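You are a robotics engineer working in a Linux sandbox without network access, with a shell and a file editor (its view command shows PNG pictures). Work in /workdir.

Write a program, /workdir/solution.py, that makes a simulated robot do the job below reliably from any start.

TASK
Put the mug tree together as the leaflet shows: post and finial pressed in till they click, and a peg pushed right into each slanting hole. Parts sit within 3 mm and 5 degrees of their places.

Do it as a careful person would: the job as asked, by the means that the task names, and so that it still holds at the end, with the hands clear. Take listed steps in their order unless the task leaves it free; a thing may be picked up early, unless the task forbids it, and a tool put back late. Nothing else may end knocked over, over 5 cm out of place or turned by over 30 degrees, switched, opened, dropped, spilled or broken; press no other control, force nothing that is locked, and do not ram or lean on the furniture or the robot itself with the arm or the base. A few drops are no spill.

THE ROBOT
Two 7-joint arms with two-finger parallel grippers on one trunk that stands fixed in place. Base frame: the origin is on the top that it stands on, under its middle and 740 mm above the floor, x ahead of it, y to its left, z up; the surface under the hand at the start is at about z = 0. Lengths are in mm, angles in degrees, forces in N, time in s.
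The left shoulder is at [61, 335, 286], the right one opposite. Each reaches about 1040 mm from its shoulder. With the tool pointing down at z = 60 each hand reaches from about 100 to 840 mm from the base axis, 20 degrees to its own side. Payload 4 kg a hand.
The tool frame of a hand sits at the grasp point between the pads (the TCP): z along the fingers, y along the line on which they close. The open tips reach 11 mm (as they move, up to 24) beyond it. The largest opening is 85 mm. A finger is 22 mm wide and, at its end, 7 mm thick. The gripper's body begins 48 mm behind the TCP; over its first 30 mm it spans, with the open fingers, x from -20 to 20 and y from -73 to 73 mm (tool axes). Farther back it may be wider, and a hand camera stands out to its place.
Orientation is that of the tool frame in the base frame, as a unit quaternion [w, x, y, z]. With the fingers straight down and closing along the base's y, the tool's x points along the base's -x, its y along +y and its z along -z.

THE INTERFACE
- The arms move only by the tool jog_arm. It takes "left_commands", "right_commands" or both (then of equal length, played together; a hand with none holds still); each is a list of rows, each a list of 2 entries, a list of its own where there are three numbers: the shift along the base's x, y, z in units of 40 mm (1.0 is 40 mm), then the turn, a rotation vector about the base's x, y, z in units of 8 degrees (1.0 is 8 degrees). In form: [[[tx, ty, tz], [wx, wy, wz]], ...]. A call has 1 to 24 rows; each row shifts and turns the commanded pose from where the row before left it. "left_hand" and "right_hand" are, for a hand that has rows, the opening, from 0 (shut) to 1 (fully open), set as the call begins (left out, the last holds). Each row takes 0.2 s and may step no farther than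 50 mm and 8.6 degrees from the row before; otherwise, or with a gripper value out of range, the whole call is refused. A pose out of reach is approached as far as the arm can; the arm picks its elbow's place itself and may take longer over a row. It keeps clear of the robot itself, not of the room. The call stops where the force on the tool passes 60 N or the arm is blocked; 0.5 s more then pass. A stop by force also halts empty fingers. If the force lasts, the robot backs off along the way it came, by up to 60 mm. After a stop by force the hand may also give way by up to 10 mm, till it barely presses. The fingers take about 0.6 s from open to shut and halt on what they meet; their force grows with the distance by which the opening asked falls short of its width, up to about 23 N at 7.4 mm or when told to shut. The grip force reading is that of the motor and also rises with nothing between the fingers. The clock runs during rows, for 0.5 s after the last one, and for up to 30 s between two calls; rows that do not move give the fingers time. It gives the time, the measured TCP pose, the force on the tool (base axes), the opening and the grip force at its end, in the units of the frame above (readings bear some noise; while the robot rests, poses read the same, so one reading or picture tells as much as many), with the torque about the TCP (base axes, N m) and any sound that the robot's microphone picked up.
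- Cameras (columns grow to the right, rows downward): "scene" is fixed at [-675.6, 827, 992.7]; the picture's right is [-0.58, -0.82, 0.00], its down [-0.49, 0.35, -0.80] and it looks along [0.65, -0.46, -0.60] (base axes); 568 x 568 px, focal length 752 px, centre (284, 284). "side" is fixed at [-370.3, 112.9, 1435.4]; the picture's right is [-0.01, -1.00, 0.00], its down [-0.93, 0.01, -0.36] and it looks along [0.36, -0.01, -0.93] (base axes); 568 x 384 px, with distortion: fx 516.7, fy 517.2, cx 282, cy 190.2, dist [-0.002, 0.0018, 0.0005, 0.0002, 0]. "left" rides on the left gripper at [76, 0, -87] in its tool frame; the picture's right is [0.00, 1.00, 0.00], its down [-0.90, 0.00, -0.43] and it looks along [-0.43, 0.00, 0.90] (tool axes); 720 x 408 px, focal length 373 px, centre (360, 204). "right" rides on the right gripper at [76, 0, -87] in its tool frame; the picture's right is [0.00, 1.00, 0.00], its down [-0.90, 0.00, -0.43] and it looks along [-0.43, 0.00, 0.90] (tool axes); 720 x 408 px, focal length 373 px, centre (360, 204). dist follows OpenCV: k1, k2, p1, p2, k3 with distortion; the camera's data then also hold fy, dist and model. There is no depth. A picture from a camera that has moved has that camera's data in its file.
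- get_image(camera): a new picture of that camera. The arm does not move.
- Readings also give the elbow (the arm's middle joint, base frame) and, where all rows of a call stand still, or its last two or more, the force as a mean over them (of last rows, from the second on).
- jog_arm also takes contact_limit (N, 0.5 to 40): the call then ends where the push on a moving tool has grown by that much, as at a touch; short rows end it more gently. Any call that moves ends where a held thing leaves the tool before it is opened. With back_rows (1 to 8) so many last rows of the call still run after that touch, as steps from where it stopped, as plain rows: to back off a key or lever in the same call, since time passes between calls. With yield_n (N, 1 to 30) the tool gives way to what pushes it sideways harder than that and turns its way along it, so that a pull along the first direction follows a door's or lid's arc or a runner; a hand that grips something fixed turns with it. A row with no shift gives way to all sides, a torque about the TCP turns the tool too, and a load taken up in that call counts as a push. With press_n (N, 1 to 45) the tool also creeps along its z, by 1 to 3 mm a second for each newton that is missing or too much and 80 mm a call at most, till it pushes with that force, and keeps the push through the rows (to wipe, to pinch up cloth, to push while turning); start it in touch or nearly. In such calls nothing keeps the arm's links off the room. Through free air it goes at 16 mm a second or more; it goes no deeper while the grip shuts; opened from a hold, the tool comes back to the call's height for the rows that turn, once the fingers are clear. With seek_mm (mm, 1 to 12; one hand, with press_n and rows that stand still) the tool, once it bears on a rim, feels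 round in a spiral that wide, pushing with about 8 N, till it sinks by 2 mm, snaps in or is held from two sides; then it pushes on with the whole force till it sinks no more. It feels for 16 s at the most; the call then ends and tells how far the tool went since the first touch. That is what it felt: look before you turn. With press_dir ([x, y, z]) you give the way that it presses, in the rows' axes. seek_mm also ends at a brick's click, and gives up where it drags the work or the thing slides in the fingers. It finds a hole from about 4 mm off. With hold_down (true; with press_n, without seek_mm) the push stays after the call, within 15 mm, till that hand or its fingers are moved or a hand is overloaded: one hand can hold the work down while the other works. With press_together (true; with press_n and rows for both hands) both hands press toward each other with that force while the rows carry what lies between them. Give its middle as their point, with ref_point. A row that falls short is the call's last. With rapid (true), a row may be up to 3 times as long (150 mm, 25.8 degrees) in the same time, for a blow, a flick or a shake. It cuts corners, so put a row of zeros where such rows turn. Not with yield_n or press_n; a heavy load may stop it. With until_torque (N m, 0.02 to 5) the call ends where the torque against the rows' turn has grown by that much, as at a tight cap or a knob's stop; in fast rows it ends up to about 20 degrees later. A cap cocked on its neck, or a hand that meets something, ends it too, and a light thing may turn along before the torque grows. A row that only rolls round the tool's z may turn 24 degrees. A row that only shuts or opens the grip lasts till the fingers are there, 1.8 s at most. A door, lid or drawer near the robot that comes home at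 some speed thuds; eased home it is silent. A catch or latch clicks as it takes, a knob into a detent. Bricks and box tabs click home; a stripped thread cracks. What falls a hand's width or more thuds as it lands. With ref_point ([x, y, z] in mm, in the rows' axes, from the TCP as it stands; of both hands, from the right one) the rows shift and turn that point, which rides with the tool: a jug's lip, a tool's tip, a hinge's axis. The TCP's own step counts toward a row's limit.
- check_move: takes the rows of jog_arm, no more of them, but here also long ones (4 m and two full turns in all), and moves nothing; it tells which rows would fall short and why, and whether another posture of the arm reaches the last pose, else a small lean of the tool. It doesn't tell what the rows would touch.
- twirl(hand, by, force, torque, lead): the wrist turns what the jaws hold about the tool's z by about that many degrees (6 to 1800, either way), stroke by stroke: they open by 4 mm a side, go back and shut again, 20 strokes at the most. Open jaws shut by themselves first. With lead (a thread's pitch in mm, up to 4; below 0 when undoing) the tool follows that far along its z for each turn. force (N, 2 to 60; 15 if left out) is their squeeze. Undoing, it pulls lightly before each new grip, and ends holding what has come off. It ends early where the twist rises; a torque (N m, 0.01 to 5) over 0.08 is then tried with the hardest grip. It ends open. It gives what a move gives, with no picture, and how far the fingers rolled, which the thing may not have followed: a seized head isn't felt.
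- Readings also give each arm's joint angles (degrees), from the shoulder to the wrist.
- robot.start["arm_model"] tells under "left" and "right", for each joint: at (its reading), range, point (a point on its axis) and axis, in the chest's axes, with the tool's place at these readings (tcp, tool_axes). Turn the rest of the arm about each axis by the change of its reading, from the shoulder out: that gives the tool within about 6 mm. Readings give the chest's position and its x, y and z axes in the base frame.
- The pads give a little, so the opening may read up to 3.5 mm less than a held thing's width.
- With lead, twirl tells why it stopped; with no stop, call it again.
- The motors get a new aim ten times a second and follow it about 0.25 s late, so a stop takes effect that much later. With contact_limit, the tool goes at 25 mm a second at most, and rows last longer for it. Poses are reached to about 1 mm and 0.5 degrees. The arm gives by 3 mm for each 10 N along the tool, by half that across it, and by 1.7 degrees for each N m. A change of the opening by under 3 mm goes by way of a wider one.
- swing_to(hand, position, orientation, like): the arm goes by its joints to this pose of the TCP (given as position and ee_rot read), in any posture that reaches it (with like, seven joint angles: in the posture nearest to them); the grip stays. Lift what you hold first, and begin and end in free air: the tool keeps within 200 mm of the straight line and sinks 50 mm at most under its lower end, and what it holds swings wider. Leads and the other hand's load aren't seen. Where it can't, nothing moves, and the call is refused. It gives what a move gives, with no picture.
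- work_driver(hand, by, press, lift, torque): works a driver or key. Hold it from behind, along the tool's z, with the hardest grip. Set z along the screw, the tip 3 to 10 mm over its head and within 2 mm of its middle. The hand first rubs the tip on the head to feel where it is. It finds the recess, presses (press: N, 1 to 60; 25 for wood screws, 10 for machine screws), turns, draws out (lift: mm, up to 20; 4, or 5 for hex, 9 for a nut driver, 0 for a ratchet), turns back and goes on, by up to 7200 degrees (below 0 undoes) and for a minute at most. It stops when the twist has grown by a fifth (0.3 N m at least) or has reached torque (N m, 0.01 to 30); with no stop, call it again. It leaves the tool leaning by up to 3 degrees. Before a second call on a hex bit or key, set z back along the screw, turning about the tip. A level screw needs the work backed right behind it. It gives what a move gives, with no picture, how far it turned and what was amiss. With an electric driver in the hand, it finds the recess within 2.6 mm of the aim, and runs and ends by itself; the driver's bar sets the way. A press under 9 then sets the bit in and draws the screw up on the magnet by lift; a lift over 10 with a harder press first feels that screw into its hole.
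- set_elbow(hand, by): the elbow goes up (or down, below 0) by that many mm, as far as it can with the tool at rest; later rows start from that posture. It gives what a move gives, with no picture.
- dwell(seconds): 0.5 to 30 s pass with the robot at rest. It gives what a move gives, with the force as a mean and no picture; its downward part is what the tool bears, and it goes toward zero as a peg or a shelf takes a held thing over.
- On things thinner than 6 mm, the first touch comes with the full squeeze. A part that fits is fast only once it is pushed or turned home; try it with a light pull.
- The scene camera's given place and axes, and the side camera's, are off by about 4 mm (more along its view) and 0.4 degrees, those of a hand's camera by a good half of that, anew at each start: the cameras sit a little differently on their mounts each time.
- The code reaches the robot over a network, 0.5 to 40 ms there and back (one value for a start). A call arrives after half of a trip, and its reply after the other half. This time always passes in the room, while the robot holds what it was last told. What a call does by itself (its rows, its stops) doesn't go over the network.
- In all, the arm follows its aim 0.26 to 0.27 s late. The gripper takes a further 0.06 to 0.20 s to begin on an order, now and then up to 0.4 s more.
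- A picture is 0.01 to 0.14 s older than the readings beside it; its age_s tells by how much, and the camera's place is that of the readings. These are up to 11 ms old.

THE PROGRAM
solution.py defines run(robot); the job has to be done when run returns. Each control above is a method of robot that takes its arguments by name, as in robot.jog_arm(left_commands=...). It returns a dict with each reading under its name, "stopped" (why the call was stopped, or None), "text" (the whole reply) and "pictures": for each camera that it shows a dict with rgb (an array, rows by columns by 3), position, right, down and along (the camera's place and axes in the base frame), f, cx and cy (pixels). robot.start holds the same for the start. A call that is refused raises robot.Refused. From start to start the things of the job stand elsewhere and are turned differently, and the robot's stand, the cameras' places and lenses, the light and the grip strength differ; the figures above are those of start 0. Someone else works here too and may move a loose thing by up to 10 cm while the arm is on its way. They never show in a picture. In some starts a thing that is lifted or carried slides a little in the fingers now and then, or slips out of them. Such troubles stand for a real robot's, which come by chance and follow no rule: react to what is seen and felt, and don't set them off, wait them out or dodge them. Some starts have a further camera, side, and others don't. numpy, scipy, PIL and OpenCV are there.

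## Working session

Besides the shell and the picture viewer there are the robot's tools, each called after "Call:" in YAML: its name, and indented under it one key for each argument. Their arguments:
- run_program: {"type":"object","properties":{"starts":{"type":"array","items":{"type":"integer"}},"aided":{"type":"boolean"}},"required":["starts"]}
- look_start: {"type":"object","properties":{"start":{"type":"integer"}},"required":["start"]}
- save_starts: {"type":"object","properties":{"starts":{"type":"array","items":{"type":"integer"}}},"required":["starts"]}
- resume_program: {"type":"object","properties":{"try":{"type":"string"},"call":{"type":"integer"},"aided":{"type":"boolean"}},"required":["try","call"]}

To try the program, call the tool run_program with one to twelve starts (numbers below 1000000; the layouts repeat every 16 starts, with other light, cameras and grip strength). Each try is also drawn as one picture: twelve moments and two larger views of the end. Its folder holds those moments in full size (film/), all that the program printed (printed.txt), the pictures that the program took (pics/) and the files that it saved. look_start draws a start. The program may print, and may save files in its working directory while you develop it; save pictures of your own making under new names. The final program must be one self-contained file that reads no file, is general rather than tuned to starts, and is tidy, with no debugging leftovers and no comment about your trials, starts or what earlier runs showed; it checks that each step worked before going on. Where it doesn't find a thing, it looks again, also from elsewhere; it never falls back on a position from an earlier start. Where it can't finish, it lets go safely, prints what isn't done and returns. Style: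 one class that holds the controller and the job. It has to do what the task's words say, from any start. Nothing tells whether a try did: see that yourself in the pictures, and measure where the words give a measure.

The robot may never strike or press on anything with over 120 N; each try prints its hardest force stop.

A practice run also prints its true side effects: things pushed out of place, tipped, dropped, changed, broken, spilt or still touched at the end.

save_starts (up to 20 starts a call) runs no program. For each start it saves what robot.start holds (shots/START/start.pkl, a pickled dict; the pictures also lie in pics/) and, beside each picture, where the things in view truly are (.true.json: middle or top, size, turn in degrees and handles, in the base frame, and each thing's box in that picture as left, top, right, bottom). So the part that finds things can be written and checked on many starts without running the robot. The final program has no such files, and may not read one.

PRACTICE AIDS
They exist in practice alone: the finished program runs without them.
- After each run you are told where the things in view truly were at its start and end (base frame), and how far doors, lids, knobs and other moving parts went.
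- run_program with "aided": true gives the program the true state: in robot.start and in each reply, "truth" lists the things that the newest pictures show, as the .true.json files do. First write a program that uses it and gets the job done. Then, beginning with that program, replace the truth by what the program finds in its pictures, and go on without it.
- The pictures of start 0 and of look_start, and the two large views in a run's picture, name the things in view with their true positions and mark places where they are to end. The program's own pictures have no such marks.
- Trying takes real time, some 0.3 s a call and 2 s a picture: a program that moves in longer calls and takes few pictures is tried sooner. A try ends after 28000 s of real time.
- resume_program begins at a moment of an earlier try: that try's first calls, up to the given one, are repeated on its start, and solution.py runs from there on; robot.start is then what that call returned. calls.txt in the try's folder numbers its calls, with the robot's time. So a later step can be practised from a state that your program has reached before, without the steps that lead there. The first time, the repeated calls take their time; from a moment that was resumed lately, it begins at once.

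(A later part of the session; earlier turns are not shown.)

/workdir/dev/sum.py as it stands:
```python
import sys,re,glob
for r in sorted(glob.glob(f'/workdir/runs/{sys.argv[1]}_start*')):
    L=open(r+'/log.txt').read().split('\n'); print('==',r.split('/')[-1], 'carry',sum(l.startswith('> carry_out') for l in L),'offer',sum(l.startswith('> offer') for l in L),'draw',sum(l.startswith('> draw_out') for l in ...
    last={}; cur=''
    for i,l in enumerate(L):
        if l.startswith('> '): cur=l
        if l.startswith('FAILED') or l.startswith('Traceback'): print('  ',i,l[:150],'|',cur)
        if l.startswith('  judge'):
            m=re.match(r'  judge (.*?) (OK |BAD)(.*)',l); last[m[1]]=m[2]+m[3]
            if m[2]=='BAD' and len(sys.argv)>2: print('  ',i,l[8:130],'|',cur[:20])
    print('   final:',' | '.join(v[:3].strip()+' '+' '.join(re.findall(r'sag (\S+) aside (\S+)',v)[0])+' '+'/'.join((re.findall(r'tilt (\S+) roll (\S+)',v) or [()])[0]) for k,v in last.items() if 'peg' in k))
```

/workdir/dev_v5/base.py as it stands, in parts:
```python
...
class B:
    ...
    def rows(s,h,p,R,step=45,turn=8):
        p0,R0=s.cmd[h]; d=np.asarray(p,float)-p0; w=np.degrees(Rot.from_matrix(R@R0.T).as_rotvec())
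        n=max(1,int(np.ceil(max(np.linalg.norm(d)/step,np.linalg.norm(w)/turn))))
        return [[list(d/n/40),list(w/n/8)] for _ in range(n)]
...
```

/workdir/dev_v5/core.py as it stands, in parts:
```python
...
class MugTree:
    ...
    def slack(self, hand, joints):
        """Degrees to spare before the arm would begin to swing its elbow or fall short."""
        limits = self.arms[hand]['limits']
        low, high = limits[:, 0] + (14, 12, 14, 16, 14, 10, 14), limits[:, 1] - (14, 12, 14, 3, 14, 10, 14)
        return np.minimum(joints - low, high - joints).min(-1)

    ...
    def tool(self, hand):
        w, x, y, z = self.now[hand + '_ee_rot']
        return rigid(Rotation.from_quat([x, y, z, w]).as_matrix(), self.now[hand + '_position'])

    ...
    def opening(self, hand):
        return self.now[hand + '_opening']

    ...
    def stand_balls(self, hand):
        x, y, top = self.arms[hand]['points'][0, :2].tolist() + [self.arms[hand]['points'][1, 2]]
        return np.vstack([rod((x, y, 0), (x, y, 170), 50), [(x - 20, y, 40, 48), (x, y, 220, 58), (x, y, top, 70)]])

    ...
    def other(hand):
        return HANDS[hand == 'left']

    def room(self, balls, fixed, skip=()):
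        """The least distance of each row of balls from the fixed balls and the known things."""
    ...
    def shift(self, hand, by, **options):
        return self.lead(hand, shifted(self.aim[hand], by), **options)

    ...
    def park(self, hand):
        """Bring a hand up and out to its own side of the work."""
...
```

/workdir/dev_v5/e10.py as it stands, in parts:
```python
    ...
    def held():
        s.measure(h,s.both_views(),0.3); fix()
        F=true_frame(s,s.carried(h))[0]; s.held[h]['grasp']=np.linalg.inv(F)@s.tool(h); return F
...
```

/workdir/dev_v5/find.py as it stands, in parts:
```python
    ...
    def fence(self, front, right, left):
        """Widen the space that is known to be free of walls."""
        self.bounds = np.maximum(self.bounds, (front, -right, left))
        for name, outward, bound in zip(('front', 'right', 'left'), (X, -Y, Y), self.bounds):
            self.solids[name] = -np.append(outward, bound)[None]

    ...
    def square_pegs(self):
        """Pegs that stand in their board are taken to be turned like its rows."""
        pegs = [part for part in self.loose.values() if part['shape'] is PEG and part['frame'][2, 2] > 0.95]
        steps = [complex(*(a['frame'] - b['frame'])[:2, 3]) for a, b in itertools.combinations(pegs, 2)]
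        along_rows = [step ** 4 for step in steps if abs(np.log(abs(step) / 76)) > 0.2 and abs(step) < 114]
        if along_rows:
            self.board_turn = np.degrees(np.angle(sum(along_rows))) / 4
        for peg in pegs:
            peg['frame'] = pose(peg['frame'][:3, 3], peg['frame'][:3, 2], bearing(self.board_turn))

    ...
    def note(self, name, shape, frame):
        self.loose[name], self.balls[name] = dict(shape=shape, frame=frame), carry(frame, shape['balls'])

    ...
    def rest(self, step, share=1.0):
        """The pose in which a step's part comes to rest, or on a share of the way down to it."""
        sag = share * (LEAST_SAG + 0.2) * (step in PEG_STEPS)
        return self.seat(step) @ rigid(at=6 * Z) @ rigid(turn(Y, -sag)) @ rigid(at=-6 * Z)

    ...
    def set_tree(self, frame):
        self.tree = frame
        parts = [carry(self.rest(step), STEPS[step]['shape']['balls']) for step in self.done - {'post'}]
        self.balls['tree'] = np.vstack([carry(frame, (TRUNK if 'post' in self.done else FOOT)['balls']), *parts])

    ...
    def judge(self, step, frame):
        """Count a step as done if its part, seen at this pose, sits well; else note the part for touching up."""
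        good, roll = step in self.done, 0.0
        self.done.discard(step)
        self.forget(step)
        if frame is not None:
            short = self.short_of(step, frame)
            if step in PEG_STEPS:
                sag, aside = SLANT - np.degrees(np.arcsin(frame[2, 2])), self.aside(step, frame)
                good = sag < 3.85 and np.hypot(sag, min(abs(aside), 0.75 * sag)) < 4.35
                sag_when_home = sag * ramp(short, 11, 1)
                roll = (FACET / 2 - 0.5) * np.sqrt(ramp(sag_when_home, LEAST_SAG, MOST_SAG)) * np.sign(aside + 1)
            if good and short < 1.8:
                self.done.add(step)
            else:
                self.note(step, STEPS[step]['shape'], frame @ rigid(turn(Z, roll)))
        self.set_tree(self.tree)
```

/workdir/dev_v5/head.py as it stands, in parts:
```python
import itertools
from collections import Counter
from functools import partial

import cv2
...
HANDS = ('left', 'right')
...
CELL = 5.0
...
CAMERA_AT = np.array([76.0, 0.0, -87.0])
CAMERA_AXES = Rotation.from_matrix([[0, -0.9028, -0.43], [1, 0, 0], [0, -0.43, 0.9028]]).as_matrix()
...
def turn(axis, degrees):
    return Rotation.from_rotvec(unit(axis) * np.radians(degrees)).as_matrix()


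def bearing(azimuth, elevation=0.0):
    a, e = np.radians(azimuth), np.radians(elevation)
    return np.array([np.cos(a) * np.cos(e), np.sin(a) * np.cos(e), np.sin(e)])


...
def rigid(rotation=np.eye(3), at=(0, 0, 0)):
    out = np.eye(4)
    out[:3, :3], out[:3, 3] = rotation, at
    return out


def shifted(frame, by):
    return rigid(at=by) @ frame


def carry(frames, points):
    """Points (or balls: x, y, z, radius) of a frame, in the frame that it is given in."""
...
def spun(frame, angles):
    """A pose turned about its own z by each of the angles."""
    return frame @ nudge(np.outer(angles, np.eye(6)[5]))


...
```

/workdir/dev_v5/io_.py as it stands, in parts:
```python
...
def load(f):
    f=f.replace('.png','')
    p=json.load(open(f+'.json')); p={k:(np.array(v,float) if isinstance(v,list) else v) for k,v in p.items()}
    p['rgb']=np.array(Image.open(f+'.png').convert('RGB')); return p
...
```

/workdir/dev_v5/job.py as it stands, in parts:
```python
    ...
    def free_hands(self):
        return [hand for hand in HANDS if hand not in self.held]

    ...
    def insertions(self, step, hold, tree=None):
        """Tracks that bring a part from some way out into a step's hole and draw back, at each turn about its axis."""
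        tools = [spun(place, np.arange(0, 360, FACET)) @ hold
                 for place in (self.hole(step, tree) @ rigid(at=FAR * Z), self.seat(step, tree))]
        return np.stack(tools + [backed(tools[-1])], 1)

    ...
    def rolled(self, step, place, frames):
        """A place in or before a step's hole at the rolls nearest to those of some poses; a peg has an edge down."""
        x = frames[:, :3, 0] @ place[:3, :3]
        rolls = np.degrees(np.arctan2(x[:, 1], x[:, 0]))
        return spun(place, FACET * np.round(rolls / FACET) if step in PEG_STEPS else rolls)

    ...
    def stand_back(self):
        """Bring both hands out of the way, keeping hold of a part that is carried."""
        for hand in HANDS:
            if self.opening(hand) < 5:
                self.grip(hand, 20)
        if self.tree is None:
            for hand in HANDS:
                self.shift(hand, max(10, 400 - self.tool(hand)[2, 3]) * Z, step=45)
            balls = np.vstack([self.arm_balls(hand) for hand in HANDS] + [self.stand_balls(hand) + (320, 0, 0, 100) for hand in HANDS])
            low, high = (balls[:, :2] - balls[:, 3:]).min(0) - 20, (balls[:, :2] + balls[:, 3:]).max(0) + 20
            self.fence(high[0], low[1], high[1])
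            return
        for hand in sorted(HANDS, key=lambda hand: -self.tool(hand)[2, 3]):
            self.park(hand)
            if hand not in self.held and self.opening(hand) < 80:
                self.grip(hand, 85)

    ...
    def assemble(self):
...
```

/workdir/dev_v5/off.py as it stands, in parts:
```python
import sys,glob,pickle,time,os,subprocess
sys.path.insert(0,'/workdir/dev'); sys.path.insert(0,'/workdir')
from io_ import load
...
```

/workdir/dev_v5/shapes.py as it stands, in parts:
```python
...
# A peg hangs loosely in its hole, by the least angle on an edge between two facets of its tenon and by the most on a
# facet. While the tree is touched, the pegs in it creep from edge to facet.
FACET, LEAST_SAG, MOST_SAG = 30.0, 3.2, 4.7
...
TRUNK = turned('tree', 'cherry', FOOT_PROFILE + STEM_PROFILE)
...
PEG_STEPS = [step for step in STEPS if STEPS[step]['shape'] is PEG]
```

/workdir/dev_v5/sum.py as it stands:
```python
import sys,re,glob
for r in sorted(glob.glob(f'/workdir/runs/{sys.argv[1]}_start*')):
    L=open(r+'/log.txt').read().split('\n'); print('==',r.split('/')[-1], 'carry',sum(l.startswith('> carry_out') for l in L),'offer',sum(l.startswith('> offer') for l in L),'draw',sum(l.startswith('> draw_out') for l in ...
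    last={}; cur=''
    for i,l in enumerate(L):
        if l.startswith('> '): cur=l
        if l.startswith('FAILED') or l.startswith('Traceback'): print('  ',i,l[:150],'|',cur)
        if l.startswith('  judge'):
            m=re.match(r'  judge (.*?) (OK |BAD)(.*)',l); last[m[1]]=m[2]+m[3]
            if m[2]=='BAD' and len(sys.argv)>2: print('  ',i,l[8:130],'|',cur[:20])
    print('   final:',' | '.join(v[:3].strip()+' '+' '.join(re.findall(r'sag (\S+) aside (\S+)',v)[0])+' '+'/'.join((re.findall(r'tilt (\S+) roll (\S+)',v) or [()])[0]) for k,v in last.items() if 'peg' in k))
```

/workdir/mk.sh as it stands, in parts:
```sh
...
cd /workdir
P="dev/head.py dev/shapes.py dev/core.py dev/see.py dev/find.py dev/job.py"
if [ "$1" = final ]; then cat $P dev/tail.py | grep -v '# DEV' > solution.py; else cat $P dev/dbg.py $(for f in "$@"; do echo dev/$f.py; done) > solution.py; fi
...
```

```bash
cd /workdir && cat > /tmp/e1.py <<'EOF'
import sys; sys.path.insert(0,'/workdir/dev'); from edit import *
sub('find.py',"bearing(self.board_turn))","bearing(self.board_turn + FACET / 2))")
sub('find.py',"Pegs that stand in their board are taken to be turned like its rows.","Pegs that stand in their board are taken to have an edge along its rows.")
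sub('find.py',"frame @ rigid(turn(Z, roll)))","frame @ rigid(turn(Z, roll + FACET / 2)))")
sub('job.py',"FACET * np.round(rolls / FACET) if","FACET * (rolls // FACET + 0.5) if")
sub('job.py',"tools = [spun(place, np.arange(0, 360, FACET)) @ hold","tools = [spun(place, np.arange(FACET / 2, 360, FACET)) @ hold")
sub('shapes.py',"# facet. While the tree is touched, the pegs in it creep from edge to facet.","# facet. While the tree is touched, the pegs in it creep from edge to facet. A peg's x points to one of its facets.")
EOF
python3 /tmp/e1.py
cat > dev/plan.py <<'EOF'
"""offline kinematic regression: python3 plan.py seed0 seed1"""
import os
os.environ['OMP_NUM_THREADS']=os.environ['OPENBLAS_NUM_THREADS']='1'
from off import *
import gzip, traceback, io, contextlib
SRC=os.environ.get('SRC','/workdir/dev')
g={}; exec(compile(''.join(open(f'{SRC}/{f}.py').read() for f in ('head','shapes','core','see','find','job')),'src','exec'),g)
globals().update({k:v for k,v in g.items() if not k.startswith('__')})
Failed=g.get('Failed',RuntimeError)
def layouts():
    out={}
    for r in sorted(glob.glob('/workdir/cks/*.gz')): out[int(os.path.basename(r)[:-3])]=r
    return out
class Sim(MugTree):
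    verbose=0
    def setup(s,ck,seed,jitter):
        rng=s.rng=np.random.default_rng(seed); s.random=np.random.default_rng(seed+1)
        d=pickle.load(gzip.open(ck,'rb')); s.ck=d; s.events=[]; s.true_in=set(); s.nroute=0; s.worst={}
        k=rng.integers((-4,-12),(7,13))*jitter; s.off=np.array([k[0]*CELL,k[1]*CELL,0])
        s.true_relief=ndimage.shift(d['relief'].astype(np.float32),(k[0],k[1],0),order=0,mode='nearest')
        s.true_loose={n:dict(shape=g[p['shape'].upper()],frame=shifted(p['frame'],s.off)) for n,p in d['loose'].items()}
        s.true_tree=shifted(d['tree'],s.off); s.true_bounds=d['bounds']+(0,max(-s.off[1],0),max(s.off[1],0)); s.yawed=False
        stands=np.vstack([s.stand_balls(h) for h in HANDS]); s.relief=None
        b=np.vstack([carry(s.true_tree,TRUNK['balls'])]+[carry(p['frame'],p['shape']['balls']) for p in s.true_loose.values()])
        return s.room(b[None],stands,['table'])[0]>8 or not jitter
    def ev(s,*a):
        s.events.append(' '.join(map(str,a)))
        if s.verbose: print('  !!',*a)
    def look(s,hand): return dict(hand=hand,given=s.tool(hand)@rigid(CAMERA_AXES,CAMERA_AT))
    def both_views(s,at_once=False): return [s.look(h) for h in HANDS]
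    def past_tree(s,v): return v
    def fit(s,views,bodies,*a,**k): return [b['frame'] for b in bodies],[1]*len(bodies)
    def measure(s,*a,**k): pass
    def chart(s,views): s.fence(s.true_bounds[0],-s.true_bounds[1],s.true_bounds[2]); return None,None
    def find_foot(s,v,gr): return (s.true_tree if s.tree is None else s.tree)[:3,3]
    def set_relief(s,h): s.relief=s.true_relief
    def find_parts(s,v,gr):
        for n,p in s.true_loose.items(): s.note(n,p['shape'],p['frame'])
        return True
    def locate_tree(s,views,span=0,learn=False):
        if 'post' in s.done and not s.yawed: s.yawed=True; s.tree=s.tree@rigid(turn(Z,s.rng.uniform(0,360)))
        s.set_tree(s.tree)
    def in_hole(s,views,step):
        if step not in s.true_in: return None
        if step in PEG_STEPS and (step in s.sagging): return s.rest(step,1.4)
        return s.rest(step)
    def press(s,hand,step):
        s.heard='snap'; return super().press(hand,step) or True
    def insert(s,hand,step):
        n=s.held[hand]['name']; r=super().insert(hand,step); s.true_in.add(step); s.true_loose.pop(n,None)
        s.sagging=getattr(s,'sagging',set())-{step}
        if s.rng.random()<0.06: s.sagging.add(step)
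        if step=='finial' and s.rng.random()<0.5: s.sagging.add(PEG_STEPS[s.rng.integers(6)])
        return r
    def take(s,hand,tool,width,opening,what): s.robot.width=width-1; return super().take(hand,tool,width,opening,what)
    def route(s,hand,goal,*a,**k):
        t=time.process_time(); r=super().route(hand,goal,*a,**k); s.nroute+=1
        if r is None: s.ev('noroute',hand,s.purpose,f'{time.process_time()-t:.0f}s')
        return r
    def swing_to_best(s,h,j,c,p,*a,**k):
        s.purpose=p; c=np.array(c); key=p.split(' the ')[0]; s.worst[key]=min(s.worst.get(key,999),int(np.isfinite(c).sum()))
        if s.verbose: print('  best',h,p,np.sort(c)[:3],np.isfinite(c).sum(),len(c))
        try: return super().swing_to_best(h,j,c,p,*a,**k)
        except Failed:
            s.ev('NOWAY',h,p,getattr(s,'step',''),np.isfinite(c).sum()); 
            if not os.path.exists(f'/tmp/fail_{s.tag}.pkl'): pickle.dump((s.now,{k:v for k,v in s.__dict__.items() if k not in('robot','ck','true_relief')},h,j,c,p),open(f'/tmp/fail_{s.tag}.pkl','wb'))
            raise
    def carry_out(s,step):
        s.step=step
        if s.verbose: print('>',step)
        return super().carry_out(step)
    def turn_tree(s):
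        b=s.tree.copy(); r=super().turn_tree()
        if abs(b-s.tree).max()>0.01: s.turns=getattr(s,'turns',0)+1
        return r
class Fake2(Fake):
    width=0
    def jog_arm(s,**k):
        o={h:k.pop(h+'_hand') for h in HANDS if h+'_hand' in k}; super().jog_arm(**k)
        for h,v in o.items(): s.now[h+'_opening']=85*v if v else s.width
        for h in HANDS:
            if h+'_commands' in k and s.m.slack(h,np.array(s.now[h+'_joint angles']))<-10: s.m.ev('limit',h,s.m.purpose,np.round(s.now[h+'_joint angles']))
        return s.now
def trial(seed,verbose=0):
    L=layouts(); lay=sorted(L)[seed%len(L)]; t=time.process_time()
    for k in range(50):
        R=Fake2(lay); s=Sim(R); R.m=s; s.verbose=verbose; s.tag=seed
        if s.setup(L[lay],seed*100+k,seed>=len(L)): break
    if os.path.exists(f'/tmp/fail_{seed}.pkl'): os.remove(f'/tmp/fail_{seed}.pkl')
    out=io.StringIO()
    with contextlib.redirect_stdout(sys.stdout if verbose else out):
        try: s.assemble()
        except Exception: print(traceback.format_exc())
    txt=out.getvalue().strip().split('\n')
    print(f"{seed:4d} L{lay:2d} tree {s.true_tree[:2,3].round()} {'OK  ' if len(s.done)==8 else 'FAIL'} swings {R.nswing} turns {getattr(s,'turns',0)} cpu {time.process_time()-t:.0f} watch {s.worst.get('watch from')}",txt[:-1][:4] or '',s.events[:6] or '',flush=True)
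    return s
if __name__=='__main__':
    if sys.argv[1]=='v': trial(int(sys.argv[2]),1)
    elif sys.argv[1]=='l':
        for seed in sys.argv[2:]: trial(int(seed))
    else:
        for seed in range(*map(int,sys.argv[1:])): trial(seed)
EOF
mkdir -p cks; for r in runs/0{29,30,31,33}_*; do n=${r##*start}; cp $r/$(ls $r | grep '^ck' | sort -V | head -1) cks/$n.gz; done; ls cks shots; cd dev && timeout 500 python3 plan.py v 0 | tail -70
```

```text
cks:
0.gz
1.gz
10.gz
11.gz
14.gz
15.gz
2.gz
3.gz
4.gz
5.gz
6.gz
7.gz
8.gz
9.gz

shots:
0
1
10
11
12
13
14
15
2
3
4
5
6
7
8
9
  best left watch from the side [1.74 2.14 2.18] 47 336
  best left stand aside [0.85 0.89 0.91] 48 96
  best right stand aside [0.84 0.86 0.9 ] 48 96
> lower peg 2
  best right take the lower peg 2 [2.74 2.76 2.82] 15 15
  best right put in the lower peg 2 [1.17 1.97 2.24] 3 12
  best left watch from the side [1.56 1.56 1.73] 53 360
  best left stand aside [0.93 0.97 1.  ] 48 96
  best right stand aside [0.9  0.94 1.  ] 48 96
> middle peg 1
  best right take the middle peg 1 [2.36 2.42 2.53] 12 12
  best right put in the middle peg 1 [1.28 1.45 1.67] 4 12
  best left watch from the side [2.25 2.54 2.71] 32 360
  best right stand aside [0.85 0.91 0.98] 48 96
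  best left stand aside [0.89 0.92 0.95] 48 96
> middle peg 2
  best right take the middle peg 2 [2.56 2.58 2.61] 9 9
  best right put in the middle peg 2 [1.15 1.2   inf] 2 12
  best left watch from the side [2.72 2.81 2.86] 31 352
  best right stand aside [0.93 0.96 1.  ] 48 96
  best left stand aside [0.86 0.87 0.94] 48 96
> upper peg 1
  best right take the upper peg 1 [2.81 3.19  inf] 2 6
  best right put in the upper peg 1 [1.27 1.43 1.44] 3 12
  best left watch from the side [2.17 2.54 2.95] 23 408
  !! noroute left watch from the side 15s
  best left stand aside [0.84 0.87 0.9 ] 27 96
  best right stand aside [0.85 0.92 0.98] 48 96
> upper peg 2
  best right take the upper peg 2 [2.31 2.87  inf] 2 3
  best right put in the upper peg 2 [1.22 1.28 1.28] 5 12
  best left watch from the side [1.77 1.97 2.03] 110 424
  best right stand aside [0.84 0.87 0.9 ] 48 96
  best left stand aside [0.83 0.88 0.89] 48 96
  best left watch from the side [1.01 1.08 1.15] 277 896
  best left watch from the side [1.58 1.59 1.65] 277 896
  best left stand aside [1.06 1.06 1.12] 48 96
  best right watch from the side [2.98 3.07 3.08] 266 896
  best right watch from the side [3.88 3.91 3.96] 266 896
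  best right stand aside [1.1  1.14 1.17] 48 96
> finial
  best left take the finial [2.15 2.2  2.22] 4 4
  best left put in the finial [0.79 0.79 0.87] 12 12
  best right watch from the side [2.66 2.7  2.76] 46 376
  best left stand aside [0.82 0.85 0.89] 48 96
  best right stand aside [0.83 0.87 0.93] 48 96
  best left watch from the side [0.99 1.02 1.09] 277 896
  best left watch from the side [1.58 1.59 1.65] 277 896
  best left stand aside [1.06 1.06 1.12] 48 96
  best right watch from the side [3.04 3.09 3.1 ] 266 896
  best right watch from the side [3.88 3.91 3.96] 266 896
  best right stand aside [1.1  1.14 1.17] 48 96
> middle peg 1
  best left take the middle peg 1 [0.99 1.25 1.81] 3 3
  best right watch from the side [1.34 1.49 1.77] 57 304
  best right stand aside [0.85 0.86 0.92] 48 96
  best left stand aside [0.82 0.85 0.89] 48 96
> middle peg 1
  best left take the middle peg 1 [0.86 1.13 1.81] 3 3
  best right watch from the side [1.28 1.43 1.83] 57 304
  best right stand aside [0.85 0.86 0.92] 48 96
  best left stand aside [0.82 0.85 0.89] 48 96
  best left watch from the side [1.07 1.14 1.21] 277 896
  best left watch from the side [1.58 1.59 1.65] 277 896
  best left stand aside [1.06 1.06 1.12] 48 96
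  best right watch from the side [2.91 2.96 2.97] 266 896
  best right watch from the side [3.88 3.91 3.96] 266 896
  best right stand aside [1.1  1.14 1.17] 48 96
The mug tree is put together.
   0 L 0 tree [175.  17.] OK   swings 146 turns 1 cpu 107 watch 23  ['noroute left watch from the side 15s']
```

```bash
cd /workdir && cat > /tmp/e1.py <<'EOF'
import sys; sys.path.insert(0,'/workdir/dev'); from edit import *
sub('job.py',"""        for hand in sorted(HANDS, key=lambda hand: -self.tool(hand)[2, 3]):
            self.park(hand)
            if hand not in self.held and self.opening(hand) < 80:
""","""        self.park_both()
        for hand in self.free_hands():
            if self.opening(hand) < 80:
""")
open('/workdir/dev/core.py','a').write('''
    def park_both(self):
        """Park the higher hand first, unless the other arm is in its way."""
        higher = max(HANDS, key=lambda hand: self.tool(hand)[2, 3])
        with suppress(Failed):
            self.park(higher)
        self.park(self.other(higher))
        self.park(higher)
''')
sub('head.py',"from collections import Counter\n","from collections import Counter\nfrom contextlib import suppress\n")
EOF
python3 /tmp/e1.py; tail -22 dev/core.py; ./mk.sh ck; rm -rf /tmp/snapA; cp -r dev /tmp/snapA; cd dev; SRC=/tmp/snapA nohup nice python3 plan.py 1 60 > /tmp/planA.txt 2>&1 &
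```

```text
        raise Failed(f'the {hand} arm finds no way to {purpose}')

    def go_to_any(self, hand, tools, penalties, purpose):
        joints, costs = self.rate(hand, np.array(tools)[:, None], self.riders(hand), 20)
        self.swing_to_best(hand, joints, costs + penalties, purpose)

    def park(self, hand):
        """Bring a hand up and out to its own side of the work."""
        middle, side = 0 if self.tree is None else self.tree[1, 3], 1 if hand == 'left' else -1
        spots = list(itertools.product((240, 320), (220, 290, 360), (430, 500), range(0, 360, 45)))
        tools = [pose((x, middle + side * out, z), -Z, bearing(angle)) for x, out, z, angle in spots]
        if np.abs(np.array(tools) - self.tool(hand)).max((1, 2)).min() < 2 and self.tool(hand)[2, 2] < -0.99:
            return
        self.go_to_any(hand, tools, [(360 - out) / 200 for _, out, _, _ in spots], 'stand aside')

    def park_both(self):
        """Park the higher hand first, unless the other arm is in its way."""
        higher = max(HANDS, key=lambda hand: self.tool(hand)[2, 3])
        with suppress(Failed):
            self.park(higher)
        self.park(self.other(higher))
        self.park(higher)
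```

Call:
run_program:
  starts: [3,5,9,12,13,8,6,14]
  aided: true

```text
start 3: the program ran to its end; ended at 422 s after 158 calls; force stops 0; side effects: none; picture: runs/034_start3/film.png
truly, at the start (base frame, mm): mug tree foot middle [202.0, 56.0, 11.0], turned 14.0 degrees; maple peg middle [179.0, 243.0, 45.0], turned -84.0 degrees; maple peg middle [184.0, 189.0, 45.0], turned -84.0 degrees; maple peg middle [234.0, 249.0, 45.0], turned -84.0 degrees; maple peg middle [239.0, 195.0, 45.0], turned -84.0 degrees; maple peg middle [288.0, 254.0, 45.0], turned -84.0 degrees; maple peg middle [294.0, 201.0, 45.0], turned -84.0 degrees; mug tree post middle [350.0, 48.0, 20.0], turned 175.0 degrees; maple finial middle [124.0, -179.0, 32.0], turned -68.0 degrees; leaflet middle [447.0, 570.0, 133.0], turned -90.0 degrees; leaflet middle [471.0, 119.0, 133.0], turned -96.0 degrees; yellow pen blank middle [255.0, 420.0, 40.0], turned -90.0 degrees; end bushing middle [207.0, 420.0, 27.0], turned -90.0 degrees; post board middle [165.0, -163.0, 9.0], turned -68.0 degrees; right peg board middle [183.0, 420.0, 20.0], turned -90.0 degrees; black spacer middle [159.0, 420.0, 25.0], turned -90.0 degrees
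truly, at the end (base frame, mm): mug tree foot middle [203.0, 55.0, 11.0], turned 14.0 degrees; maple peg middle [179.0, 243.0, 45.0], turned -84.0 degrees; maple peg middle [184.0, 189.0, 45.0], turned -84.0 degrees; maple peg middle [234.0, 249.0, 45.0], turned -84.0 degrees; maple peg middle [239.0, 195.0, 45.0], turned -84.0 degrees; maple peg middle [288.0, 254.0, 45.0], turned -84.0 degrees; maple peg middle [202.0, 97.0, 111.0], turned -39.0 degrees; mug tree post middle [203.0, 55.0, 126.0], turned -87.0 degrees; maple finial middle [124.0, -179.0, 32.0], turned -68.0 degrees; dowel board middle [236.0, 222.0, 9.0], turned -84.0 degrees; knurled mandrel nut middle [198.0, 345.0, 8.0], turned -90.0 degrees; nylon washer middle [111.0, 420.0, 29.0], turned -90.0 degrees; black spacer middle [159.0, 420.0, 25.0], turned -90.0 degrees; right peg board middle [183.0, 420.0, 20.0], turned -90.0 degrees; end bushing middle [207.0, 420.0, 27.0], turned -90.0 degrees; post board middle [165.0, -163.0, 9.0], turned -68.0 degrees
Looking again, since the right arm finds no way to watch from the side.
Looking again, since the right arm finds no way to stand aside.
Looking again, since the right arm finds no way to stand aside.
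Looking again, since the right arm finds no way to stand aside.
Looking again, since the right arm finds no way to stand aside.
Looking again, since the right arm finds no way to stand aside.
Could not clear away, since the right arm finds no way to stand aside.
Not done: lower peg 2, middle peg 1, middle peg 2, upper peg 1, upper peg 2, finial.

start 5: the program ran to its end; ended at 811 s after 458 calls; force stops 0; side effects: none; picture: runs/034_start5/film.png
truly, at the start (base frame, mm): mug tree foot middle [245.0, 37.0, 11.0], turned 96.0 degrees; maple peg middle [-3.0, 163.0, 45.0], turned -81.0 degrees; maple peg middle [5.0, 109.0, 45.0], turned -81.0 degrees; maple peg middle [51.0, 171.0, 45.0], turned -81.0 degrees; maple peg middle [60.0, 118.0, 45.0], turned -81.0 degrees; maple peg middle [106.0, 179.0, 45.0], turned -81.0 degrees; maple peg middle [114.0, 126.0, 45.0], turned -81.0 degrees; mug tree post middle [159.0, 18.0, 20.0], turned 0.0 degrees; maple finial middle [194.0, -158.0, 32.0], turned -80.0 degrees; leaflet middle [457.0, 58.0, 133.0], turned -93.0 degrees; leaflet middle [447.0, 570.0, 133.0], turned -90.0 degrees; yellow pen blank middle [255.0, 420.0, 40.0], turned -90.0 degrees; post board middle [238.0, -149.0, 9.0], turned -80.0 degrees; end bushing middle [207.0, 420.0, 27.0], turned -90.0 degrees; knurled mandrel nut middle [198.0, 345.0, 8.0], turned -90.0 degrees; right peg board middle [183.0, 420.0, 20.0], turned -90.0 degrees
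truly, at the end (base frame, mm): mug tree foot middle [247.0, 37.0, 11.0], turned 96.0 degrees; maple peg middle [208.0, 54.0, 111.0], turned -98.0 degrees; maple peg middle [286.0, 20.0, 111.0], turned 82.0 degrees; maple peg middle [242.0, 80.0, 219.0], turned -41.0 degrees; maple peg middle [252.0, -5.0, 219.0], turned -129.0 degrees; maple peg middle [212.0, 13.0, 165.0], turned -37.0 degrees; maple peg middle [281.0, 62.0, 165.0], turned -150.0 degrees; mug tree post middle [247.0, 37.0, 126.0], turned -24.0 degrees; maple finial middle [247.0, 37.0, 260.0], turned -149.0 degrees; yellow pen blank middle [255.0, 420.0, 40.0], turned -90.0 degrees; leaflet middle [447.0, 570.0, 133.0], turned -90.0 degrees; end bushing middle [207.0, 420.0, 27.0], turned -90.0 degrees; black spacer middle [159.0, 420.0, 25.0], turned -90.0 degrees; knurled mandrel nut middle [198.0, 345.0, 8.0], turned -90.0 degrees; right peg board middle [183.0, 420.0, 20.0], turned -90.0 degrees
The mug tree is put together.

start 9: the program ran to its end; ended at 1767 s after 744 calls; force stops 0; side effects: none; picture: runs/034_start9/film.png
truly, at the start (base frame, mm): mug tree foot middle [128.0, 35.0, 11.0], turned -91.0 degrees; maple peg middle [12.0, 218.0, 45.0], turned -86.0 degrees; maple peg middle [14.0, 164.0, 45.0], turned -92.0 degrees; maple peg middle [67.0, 220.0, 45.0], turned -83.0 degrees; maple peg middle [69.0, 166.0, 45.0], turned -94.0 degrees; maple peg middle [122.0, 222.0, 45.0], turned -102.0 degrees; maple peg middle [124.0, 168.0, 45.0], turned -89.0 degrees; mug tree post middle [274.0, 66.0, 21.0], turned 2.0 degrees; maple finial middle [-1.0, -151.0, 24.0], turned 111.0 degrees; leaflet middle [391.0, 107.0, 133.0], turned -90.0 degrees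; leaflet middle [447.0, 570.0, 133.0], turned -90.0 degrees; right peg board middle [183.0, 420.0, 20.0], turned -90.0 degrees; post board middle [151.0, -132.0, 9.0], turned -82.0 degrees; knurled mandrel nut middle [198.0, 345.0, 8.0], turned -90.0 degrees; purple pen blank middle [255.0, 720.0, 44.0], turned -90.0 degrees; nylon washer middle [111.0, 420.0, 29.0], turned -90.0 degrees
truly, at the end (base frame, mm): mug tree foot middle [129.0, 34.0, 11.0], turned -46.0 degrees; maple peg middle [162.0, 60.0, 219.0], turned -71.0 degrees; maple peg middle [96.0, 6.0, 219.0], turned 109.0 degrees; maple peg middle [169.0, 19.0, 165.0], turned 84.0 degrees; maple peg middle [89.0, 49.0, 165.0], turned 85.0 degrees; maple peg middle [134.0, -9.0, 111.0], turned -7.0 degrees; maple peg middle [122.0, 76.0, 111.0], turned -154.0 degrees; mug tree post middle [129.0, 34.0, 126.0], turned 99.0 degrees; maple finial middle [129.0, 34.0, 260.0], turned 135.0 degrees; leaflet middle [447.0, 570.0, 133.0], turned -90.0 degrees; end bushing middle [207.0, 420.0, 27.0], turned -90.0 degrees; black spacer middle [159.0, 420.0, 25.0], turned -90.0 degrees; knurled mandrel nut middle [198.0, 345.0, 8.0], turned -90.0 degrees; right peg board middle [183.0, 420.0, 20.0], turned -90.0 degrees
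Looking again, since the left arm finds no way to watch from the side.
Looking again, since the left arm finds no way to watch from the side.
Looking again, since the left arm finds no way to watch from the side.
The mug tree is put together.

start 12: the program ran to its end; ended at 998 s after 508 calls; force stops 0; side effects: none; picture: runs/034_start12/film.png
truly, at the start (base frame, mm): mug tree foot middle [206.0, 32.0, 11.0], turned -108.0 degrees; maple peg middle [169.0, 222.0, 45.0], turned -82.0 degrees; maple peg middle [176.0, 169.0, 45.0], turned -82.0 degrees; maple peg middle [223.0, 230.0, 45.0], turned -82.0 degrees; maple peg middle [231.0, 176.0, 45.0], turned -82.0 degrees; maple peg middle [277.0, 238.0, 45.0], turned -82.0 degrees; maple peg middle [285.0, 184.0, 45.0], turned -82.0 degrees; mug tree post middle [256.0, -152.0, 120.0], turned -147.0 degrees; maple finial middle [26.0, -145.0, 32.0], turned -97.0 degrees; leaflet middle [495.0, 57.0, 133.0], turned -94.0 degrees; yellow pen blank middle [255.0, 420.0, 40.0], turned -90.0 degrees; dowel board middle [227.0, 203.0, 9.0], turned -82.0 degrees; end bushing middle [207.0, 420.0, 27.0], turned -90.0 degrees; knurled mandrel nut middle [198.0, 345.0, 8.0], turned -90.0 degrees; leaflet middle [447.0, 570.0, 133.0], turned -90.0 degrees; black spacer middle [159.0, 420.0, 25.0], turned -90.0 degrees
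truly, at the end (base frame, mm): mug tree foot middle [206.0, 30.0, 11.0], turned -108.0 degrees; maple peg middle [174.0, 58.0, 219.0], turned -149.0 degrees; maple peg middle [237.0, 0.0, 219.0], turned -134.0 degrees; maple peg middle [197.0, -12.0, 165.0], turned -12.0 degrees; maple peg middle [215.0, 71.0, 165.0], turned -101.0 degrees; maple peg middle [165.0, 16.0, 111.0], turned -89.0 degrees; maple peg middle [247.0, 42.0, 111.0], turned 150.0 degrees; mug tree post middle [206.0, 30.0, 126.0], turned -162.0 degrees; maple finial middle [206.0, 30.0, 260.0], turned -65.0 degrees; yellow pen blank middle [255.0, 420.0, 40.0], turned -90.0 degrees; leaflet middle [447.0, 570.0, 133.0], turned -90.0 degrees; end bushing middle [207.0, 420.0, 27.0], turned -90.0 degrees; black spacer middle [159.0, 420.0, 25.0], turned -90.0 degrees; knurled mandrel nut middle [198.0, 345.0, 8.0], turned -90.0 degrees; right peg board middle [183.0, 420.0, 20.0], turned -90.0 degrees
Looking again, since the finial is not to be seen in the hand.
Looking again, since the finial is not to be seen in the hand.
Looking again, since the finial is not to be seen in the hand.
The mug tree is put together.

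start 13: the program ran to its end; ended at 714 s after 387 calls; force stops 0; side effects: none; picture: runs/034_start13/film.png
truly, at the start (base frame, mm): mug tree foot middle [171.0, 25.0, 11.0], turned 51.0 degrees; maple peg middle [183.0, 283.0, 45.0], turned -111.0 degrees; maple peg middle [164.0, 233.0, 45.0], turned -111.0 degrees; maple peg middle [234.0, 264.0, 45.0], turned -111.0 degrees; maple peg middle [215.0, 213.0, 45.0], turned -111.0 degrees; maple peg middle [286.0, 244.0, 45.0], turned -111.0 degrees; maple peg middle [266.0, 194.0, 45.0], turned -111.0 degrees; mug tree post middle [278.0, -158.0, 120.0], turned -16.0 degrees; maple finial middle [54.0, -138.0, 32.0], turned -97.0 degrees; leaflet middle [473.0, 60.0, 133.0], turned -100.0 degrees; leaflet middle [447.0, 570.0, 133.0], turned -90.0 degrees; yellow pen blank middle [255.0, 420.0, 40.0], turned -90.0 degrees; dowel board middle [225.0, 238.0, 9.0], turned -111.0 degrees; end bushing middle [207.0, 420.0, 27.0], turned -90.0 degrees; right peg board middle [183.0, 420.0, 20.0], turned -90.0 degrees; black spacer middle [159.0, 420.0, 25.0], turned -90.0 degrees
truly, at the end (base frame, mm): mug tree foot middle [170.0, 27.0, 11.0], turned 21.0 degrees; maple peg middle [170.0, -16.0, 219.0], turned -17.0 degrees; maple peg middle [171.0, 69.0, 219.0], turned -139.0 degrees; maple peg middle [207.0, 48.0, 165.0], turned 120.0 degrees; maple peg middle [133.0, 6.0, 165.0], turned -61.0 degrees; maple peg middle [134.0, 49.0, 111.0], turned -78.0 degrees; maple peg middle [207.0, 5.0, 111.0], turned 149.0 degrees; mug tree post middle [170.0, 27.0, 126.0], turned -31.0 degrees; maple finial middle [170.0, 27.0, 260.0], turned -83.0 degrees; yellow pen blank middle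 [255.0, 420.0, 40.0], turned -90.0 degrees; leaflet middle [447.0, 570.0, 133.0], turned -90.0 degrees; end bushing middle [207.0, 420.0, 27.0], turned -90.0 degrees; black spacer middle [159.0, 420.0, 25.0], turned -90.0 degrees; knurled mandrel nut middle [198.0, 345.0, 8.0], turned -90.0 degrees; right peg board middle [183.0, 420.0, 20.0], turned -90.0 degrees
The mug tree is put together.

start 8: the program ran to its end; ended at 1643 s after 779 calls; force stops 0; side effects: none; picture: runs/034_start8/film.png
truly, at the start (base frame, mm): mug tree foot middle [161.0, 31.0, 11.0], turned 0.0 degrees; maple peg middle [86.0, 206.0, 45.0], turned -79.0 degrees; maple peg middle [96.0, 153.0, 45.0], turned -79.0 degrees; maple peg middle [140.0, 216.0, 45.0], turned -79.0 degrees; maple peg middle [150.0, 163.0, 45.0], turned -79.0 degrees; maple peg middle [194.0, 226.0, 45.0], turned -79.0 degrees; maple peg middle [204.0, 173.0, 45.0], turned -79.0 degrees; mug tree post middle [151.0, -205.0, 120.0], turned -62.0 degrees; maple finial middle [82.0, -226.0, 24.0], turned -148.0 degrees; leaflet middle [438.0, 23.0, 133.0], turned -91.0 degrees; leaflet middle [447.0, 570.0, 133.0], turned -90.0 degrees; yellow pen blank middle [255.0, 420.0, 40.0], turned -90.0 degrees; post board middle [128.0, -130.0, 9.0], turned -90.0 degrees; end bushing middle [207.0, 420.0, 27.0], turned -90.0 degrees; dowel board middle [145.0, 190.0, 9.0], turned -79.0 degrees
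truly, at the end (base frame, mm): mug tree foot middle [161.0, 33.0, 11.0], turned 74.0 degrees; maple peg middle [164.0, 76.0, 219.0], turned -138.0 degrees; maple peg middle [159.0, -10.0, 219.0], turned -19.0 degrees; maple peg middle [199.0, 53.0, 165.0], turned -154.0 degrees; maple peg middle [123.0, 14.0, 165.0], turned -46.0 degrees; maple peg middle [197.0, 10.0, 111.0], turned 76.0 degrees; maple peg middle [125.0, 56.0, 111.0], turned -121.0 degrees; mug tree post middle [161.0, 33.0, 126.0], turned -33.0 degrees; maple finial middle [161.0, 33.0, 260.0], turned -78.0 degrees; yellow pen blank middle [255.0, 420.0, 40.0], turned -90.0 degrees; leaflet middle [447.0, 570.0, 133.0], turned -90.0 degrees; end bushing middle [207.0, 420.0, 27.0], turned -90.0 degrees; black spacer middle [159.0, 420.0, 25.0], turned -90.0 degrees; knurled mandrel nut middle [198.0, 345.0, 8.0], turned -90.0 degrees; right peg board middle [183.0, 420.0, 20.0], turned -90.0 degrees
Looking again, since the finial has slipped out of the fingers.
The mug tree is put together.

start 6: the program ran to its end; ended at 716 s after 387 calls; force stops 0; side effects: none; picture: runs/034_start6/film.png
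truly, at the start (base frame, mm): mug tree foot middle [162.0, 46.0, 11.0], turned -166.0 degrees; maple peg middle [158.0, 252.0, 45.0], turned -90.0 degrees; maple peg middle [158.0, 198.0, 45.0], turned -90.0 degrees; maple peg middle [213.0, 252.0, 45.0], turned -90.0 degrees; maple peg middle [213.0, 198.0, 45.0], turned -90.0 degrees; maple peg middle [268.0, 252.0, 45.0], turned -90.0 degrees; maple peg middle [268.0, 198.0, 45.0], turned -90.0 degrees; mug tree post middle [133.0, -224.0, 120.0], turned -23.0 degrees; maple finial middle [0.0, -238.0, 24.0], turned 141.0 degrees; leaflet middle [447.0, 570.0, 133.0], turned -90.0 degrees; leaflet middle [465.0, 43.0, 133.0], turned -86.0 degrees; yellow pen blank middle [255.0, 420.0, 40.0], turned -90.0 degrees; end bushing middle [207.0, 420.0, 27.0], turned -90.0 degrees; right peg board middle [183.0, 420.0, 20.0], turned -90.0 degrees; black spacer middle [159.0, 420.0, 25.0], turned -90.0 degrees; knurled mandrel nut middle [198.0, 345.0, 8.0], turned -90.0 degrees
truly, at the end (base frame, mm): mug tree foot middle [163.0, 44.0, 11.0], turned -164.0 degrees; maple peg middle [124.0, 27.0, 219.0], turned -83.0 degrees; maple peg middle [202.0, 62.0, 219.0], turned 98.0 degrees; maple peg middle [198.0, 19.0, 165.0], turned 36.0 degrees; maple peg middle [129.0, 70.0, 165.0], turned -84.0 degrees; maple peg middle [159.0, 2.0, 111.0], turned 11.0 degrees; maple peg middle [169.0, 86.0, 111.0], turned -50.0 degrees; mug tree post middle [163.0, 44.0, 126.0], turned -97.0 degrees; maple finial middle [163.0, 44.0, 260.0], turned 119.0 degrees; yellow pen blank middle [255.0, 420.0, 40.0], turned -90.0 degrees; leaflet middle [447.0, 570.0, 133.0], turned -90.0 degrees; end bushing middle [207.0, 420.0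, 27.0], turned -90.0 degrees; black spacer middle [159.0, 420.0, 25.0], turned -90.0 degrees; knurled mandrel nut middle [198.0, 345.0, 8.0], turned -90.0 degrees; right peg board middle [183.0, 420.0, 20.0], turned -90.0 degrees
The mug tree is put together.

start 14: the program ran to its end; ended at 948 s after 512 calls; force stops 0; side effects: none; picture: runs/034_start14/film.png
truly, at the start (base frame, mm): mug tree foot middle [158.0, 12.0, 11.0], turned 73.0 degrees; maple peg middle [136.0, 263.0, 45.0], turned -94.0 degrees; maple peg middle [132.0, 209.0, 45.0], turned -94.0 degrees; maple peg middle [191.0, 259.0, 45.0], turned -94.0 degrees; maple peg middle [187.0, 205.0, 45.0], turned -94.0 degrees; maple peg middle [245.0, 255.0, 45.0], turned -94.0 degrees; maple peg middle [241.0, 201.0, 45.0], turned -94.0 degrees; mug tree post middle [183.0, -170.0, 122.0], turned -93.0 degrees; maple finial middle [103.0, -166.0, 32.0], turned -93.0 degrees; leaflet middle [442.0, 64.0, 133.0], turned -94.0 degrees; leaflet middle [397.0, 570.0, 133.0], turned -90.0 degrees; yellow pen blank middle [205.0, 420.0, 40.0], turned -90.0 degrees; end bushing middle [157.0, 420.0, 27.0], turned -90.0 degrees; dowel board middle [189.0, 232.0, 9.0], turned -94.0 degrees; post board middle [148.0, -168.0, 9.0], turned -93.0 degrees; right peg board middle [133.0, 420.0, 20.0], turned -90.0 degrees
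truly, at the end (base frame, mm): mug tree foot middle [161.0, 12.0, 11.0], turned 43.0 degrees; maple peg middle [201.0, -1.0, 219.0], turned -149.0 degrees; maple peg middle [120.0, 24.0, 219.0], turned -88.0 degrees; maple peg middle [171.0, -30.0, 165.0], turned -7.0 degrees; maple peg middle [152.0, 54.0, 165.0], turned -125.0 degrees; maple peg middle [128.0, -17.0, 111.0], turned -46.0 degrees; maple peg middle [192.0, 40.0, 111.0], turned 177.0 degrees; mug tree post middle [161.0, 12.0, 126.0], turned -138.0 degrees; maple finial middle [161.0, 12.0, 260.0], turned -66.0 degrees; leaflet middle [397.0, 570.0, 133.0], turned -90.0 degrees; yellow pen blank middle [205.0, 420.0, 40.0], turned -90.0 degrees; end bushing middle [157.0, 420.0, 27.0], turned -90.0 degrees
The mug tree is put together.
```

```bash
cd /workdir; python3 dev/sum.py 034 v; cat /tmp/planA.txt | cut -c1-260
```

```text
== 034_start12 carry 11 offer 12 draw 4 survey 4 inspect 6 [" 1621.866426229477 190.870101092 [('"]
   486 FAILED offer the finial is not to be seen in the hand | > offer left finial call 331 t=589.5
   555 FAILED offer the finial is not to be seen in the hand | > offer left finial call 373 t=690.6
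   599 upper peg 1 BAD [ 0.6  0.5 -0.9] sag 3.98 aside +0.67 TRUE tilt 58 roll +2.2 tree [(1.3)] | > inspect call 396 t
   624 FAILED offer the finial is not to be seen in the hand | > offer left finial call 414 t=792.2
   final: OK 3.55 +0.05 58/+0.3 | OK 3.24 -0.27 58/+0.3 | OK 3.65 +0.64 58/+0.7 | OK 3.31 +0.32 58/+1.4 | OK 3.30 -0.40 58/+0.1 | OK 3.37 +0.27 58/-2.5
== 034_start13 carry 8 offer 8 draw 0 survey 1 inspect 4 [' 1121.8579092025757 137.201215162 [(']
   final: OK 3.48 +0.05 58/-0.1 | OK 3.65 +0.12 58/+0.7 | OK 3.54 -0.71 58/+0.5 | OK 3.41 +0.32 58/+0.2 | OK 3.38 +0.58 58/-0.2 | OK 3.51 -0.06 58/+0.8
== 034_start14 carry 11 offer 10 draw 2 survey 1 inspect 5 [' 1533.7526037693024 187.246179723 [(']
   337 middle peg 2 BAD [0.6 0.3 0.2] sag 3.95 aside -0.20 TRUE tilt 58 roll -0.2 tree [(0.1)] | > slide right middle
   362 middle peg 2 BAD [ 0.8 -0.1  0.4] sag 4.86 aside +2.04 TRUE tilt 59 roll -9.7 tree [(0.4)] | > slide right middle
   532 middle peg 2 BAD [ 0.5 -0.9 -0.1] sag 4.11 aside +1.48 TRUE tilt 59 roll +10.0 tree [(0.3)] | > inspect call 375 t
   final: OK 3.39 +0.40 58/+2.1 | OK 3.55 +1.75 59/+5.9 | OK 3.67 +1.11 58/+0.9 | OK 3.62 -1.83 59/-5.9 | OK 3.74 -1.03 58/+3.5 | OK 3.35 -0.99 58/+0.4
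== 034_start3 carry 3 offer 3 draw 1 survey 2 inspect 2 [' 1750.3420906066895 584.781551679 [(']
   133 FAILED offer the right arm finds no way to watch from the side | > offer left lower peg 1 call 92 t=207.1
   205 FAILED carry_out the right arm finds no way to stand aside | > slide left lower peg 1 call 138 t=383.2
   final: OK 3.50 +1.21 58/+1.1
== 034_start5 carry 13 offer 8 draw 0 survey 1 inspect 2 [" 1256.01052236557 135.304084049 [('f"]
   441 upper peg 2 BAD [ 0.9 -0.2 -0.1] sag 4.35 aside +0.42 TRUE tilt 58 roll -1.3 tree [(0.8)] | > slide right upper 
   466 upper peg 2 BAD [0.5 0.1 0. ] sag 4.72 aside +0.80 TRUE tilt 59 roll -10.6 tree [(0.8)] | > slide right upper 
   491 upper peg 2 BAD [ 0.5  0.4 -0.1] sag 4.87 aside +0.47 TRUE tilt 59 roll +9.1 tree [(0.8)] | > slide right upper 
   516 upper peg 2 BAD [ 0.7  0.1 -0.1] sag 4.33 aside -0.58 TRUE tilt 59 roll -5.8 tree [(-0.2)] | > slide right upper 
   541 upper peg 2 BAD [0.5 0.4 0.1] sag 5.18 aside +0.40 TRUE tilt 60 roll -13.8 tree [(0.8)] | > slide right upper 
   566 upper peg 2 BAD [ 0.6 -0.  -0.3] sag 4.80 aside +0.60 TRUE tilt 58 roll +4.0 tree [(0.8)] | > slide right upper 
   final: OK 3.55 -0.29 58/-1.7 | OK 3.29 -0.07 58/-1.7 | OK 3.41 -0.08 58/-3.2 | OK 3.62 +0.85 58/+1.2 | OK 3.59 -0.28 58/-4.3 | OK 3.51 -0.23 58/+2.3
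== 034_start6 carry 8 offer 8 draw 0 survey 1 inspect 3 [" 1204.65678191185 163.839553993 [('f"]
   final: OK 3.60 +0.66 58/-0.7 | OK 3.44 -1.11 58/+0.2 | OK 3.62 +1.08 58/+1.0 | OK 3.31 +0.06 58/-0.5 | OK 3.34 -0.46 58/+0.4 | OK 3.39 -0.87 58/+1.6
== 034_start8 carry 15 offer 10 draw 1 survey 2 inspect 9 [' 2384.2183980941772 361.455750591 [(']
   498 FAILED offer the finial has slipped out of the fingers | > offer left finial call 366 t=634.4
   548 lower peg 1 BAD [ 0.4 -0.6  0.8] sag 3.99 aside +0.79 TRUE tilt 58 roll +0.5 tree [(0.1)] | > inspect call 397 t
   645 lower peg 1 BAD [ 0.3 -0.2  0.2] sag 4.22 aside -0.21 TRUE tilt 59 roll -11.6 tree [(0.1)] | > slide right lower 
   704 lower peg 1 BAD [ 0.3 -0.2  0.4] sag 3.94 aside -0.34 TRUE tilt 59 roll +6.4 tree [(0.0)] | > inspect call 543 t
   839 lower peg 1 BAD [0.5 0.4 0.5] sag 3.94 aside -0.69 TRUE tilt 59 roll -5.6 tree [(-0.3)] | > inspect call 650 t
   868 lower peg 1 BAD [ 0.4 -0.3  0.2] sag 4.85 aside -0.39 TRUE tilt 60 roll -13.6 tree [(-0.3)] | > slide right lower 
   926 lower peg 2 BAD [0.3 0.1 0.5] sag 3.93 aside -1.04 TRUE tilt 59 roll -5.6 tree [(-0.0)] | > inspect call 717 t
   final: OK 3.64 -0.82 58/+2.8 | OK 3.79 -0.24 58/+3.5 | OK 3.38 +0.44 58/+0.9 | OK 3.46 -0.60 58/-0.4 | OK 3.38 -0.00 58/+1.5 | OK 3.56 +0.59 58/+2.7
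== 034_start9 carry 18 offer 12 draw 4 survey 4 inspect 10 [' 2945.3149642944336 551.364908248 [(']
   177 FAILED offer the left arm finds no way to watch from the side | > offer right lower peg 1 call 113 t=250.1
   226 FAILED offer the left arm finds no way to watch from the side | > offer right lower peg 1 call 146 t=367.1
   276 FAILED offer the left arm finds no way to watch from the side | > offer right lower peg 1 call 180 t=492.8
   422 lower peg 2 BAD [ 0.7 -0.1  0.2] sag 4.97 aside +1.21 TRUE tilt 60 roll -14.5 tree [(-0.4)] | > slide left lower p
   643 upper peg 2 BAD [ 0.4 -0.1  0.4] sag 3.99 aside +0.03 TRUE tilt 58 roll +1.4 tree [(-0.3)] | > slide left upper p
   668 upper peg 2 BAD [ 0.4  0.3 -0. ] sag 4.47 aside -0.59 TRUE tilt 59 roll -13.2 tree [(-0.3)] | > slide left upper p
   723 middle peg 1 BAD [ 0.1 -0.5  0.2] sag 4.51 aside -0.29 TRUE tilt 60 roll -14.1 tree [(-0.6)] | > inspect call 504 t
   725 upper peg 1 BAD [ 0.9 -0.4  0.1] sag 4.92 aside -1.45 TRUE tilt 60 roll -13.5 tree [(-0.6)] | > inspect call 504 t
   808 middle peg 2 BAD [0.6 0.4 0.6] sag 4.27 aside +0.87 TRUE tilt 59 roll +12.2 tree [(0.3)] | > inspect call 569 t
   970 upper peg 2 BAD [0.5 0.  0.8] sag 3.91 aside +0.18 TRUE tilt 59 roll +5.4 tree [(-0.4)] | > inspect call 680 t
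   final: OK 3.28 -0.34 58/-0.8 | OK 3.52 +0.85 58/+1.7 | OK 3.44 +1.01 58/-0.7 | OK 3.38 -1.39 59/-5.2 | OK 3.44 -0.30 59/-5.6 | OK 3.28 +0.72 59/-4.5
   1 L 1 tree [238.  19.] FAIL swings 57 turns 1 cpu 505 watch 20 ['Looking again, since the left arm finds no way to stand aside.', 'Looking again, since the left arm finds no way to stand aside.', 'Looking again, since the left arm finds no way to stand asid
   2 L 2 tree [172.  40.] OK   swings 131 turns 1 cpu 97 watch 19  
   3 L 3 tree [203.  57.] OK   swings 121 turns 0 cpu 124 watch 45  ['noroute left watch from the side 13s', 'noroute left watch from the side 14s']
   4 L 4 tree [188.   8.] OK   swings 145 turns 1 cpu 106 watch 13  
   5 L 5 tree [246.  37.] OK   swings 136 turns 1 cpu 151 watch 26  ['noroute right watch from the side 19s', 'noroute right watch from the side 19s', 'noroute right watch from the side 17s']
   6 L 6 tree [162.  45.] OK   swings 108 turns 0 cpu 73 watch 15  
   7 L 7 tree [223.  22.] OK   swings 106 turns 0 cpu 70 watch 28  
   8 L 8 tree [161.  31.] OK   swings 108 turns 0 cpu 74 watch 27  
   9 L 9 tree [128.  35.] OK   swings 142 turns 1 cpu 113 watch 30  
  10 L10 tree [254.  19.] OK   swings 102 turns 0 cpu 58 watch 21  
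  11 L11 tree [143.  45.] OK   swings 132 turns 1 cpu 175 watch 5  
  12 L14 tree [159.  13.] OK   swings 141 turns 1 cpu 88 watch 14  
  13 L15 tree [ 204. -442.] OK   swings 140 turns 1 cpu 73 watch 18  
  14 L 0 tree [160.  -3.] OK   swings 123 turns 1 cpu 95 watch 3  
  15 L 1 tree [268. -21.] OK   swings 111 turns 0 cpu 94 watch 22  
  16 L 2 tree [172.  20.] OK   swings 125 turns 0 cpu 114 watch 15  
  17 L 3 tree [183.   7.] OK   swings 136 turns 1 cpu 91 watch 39  
```

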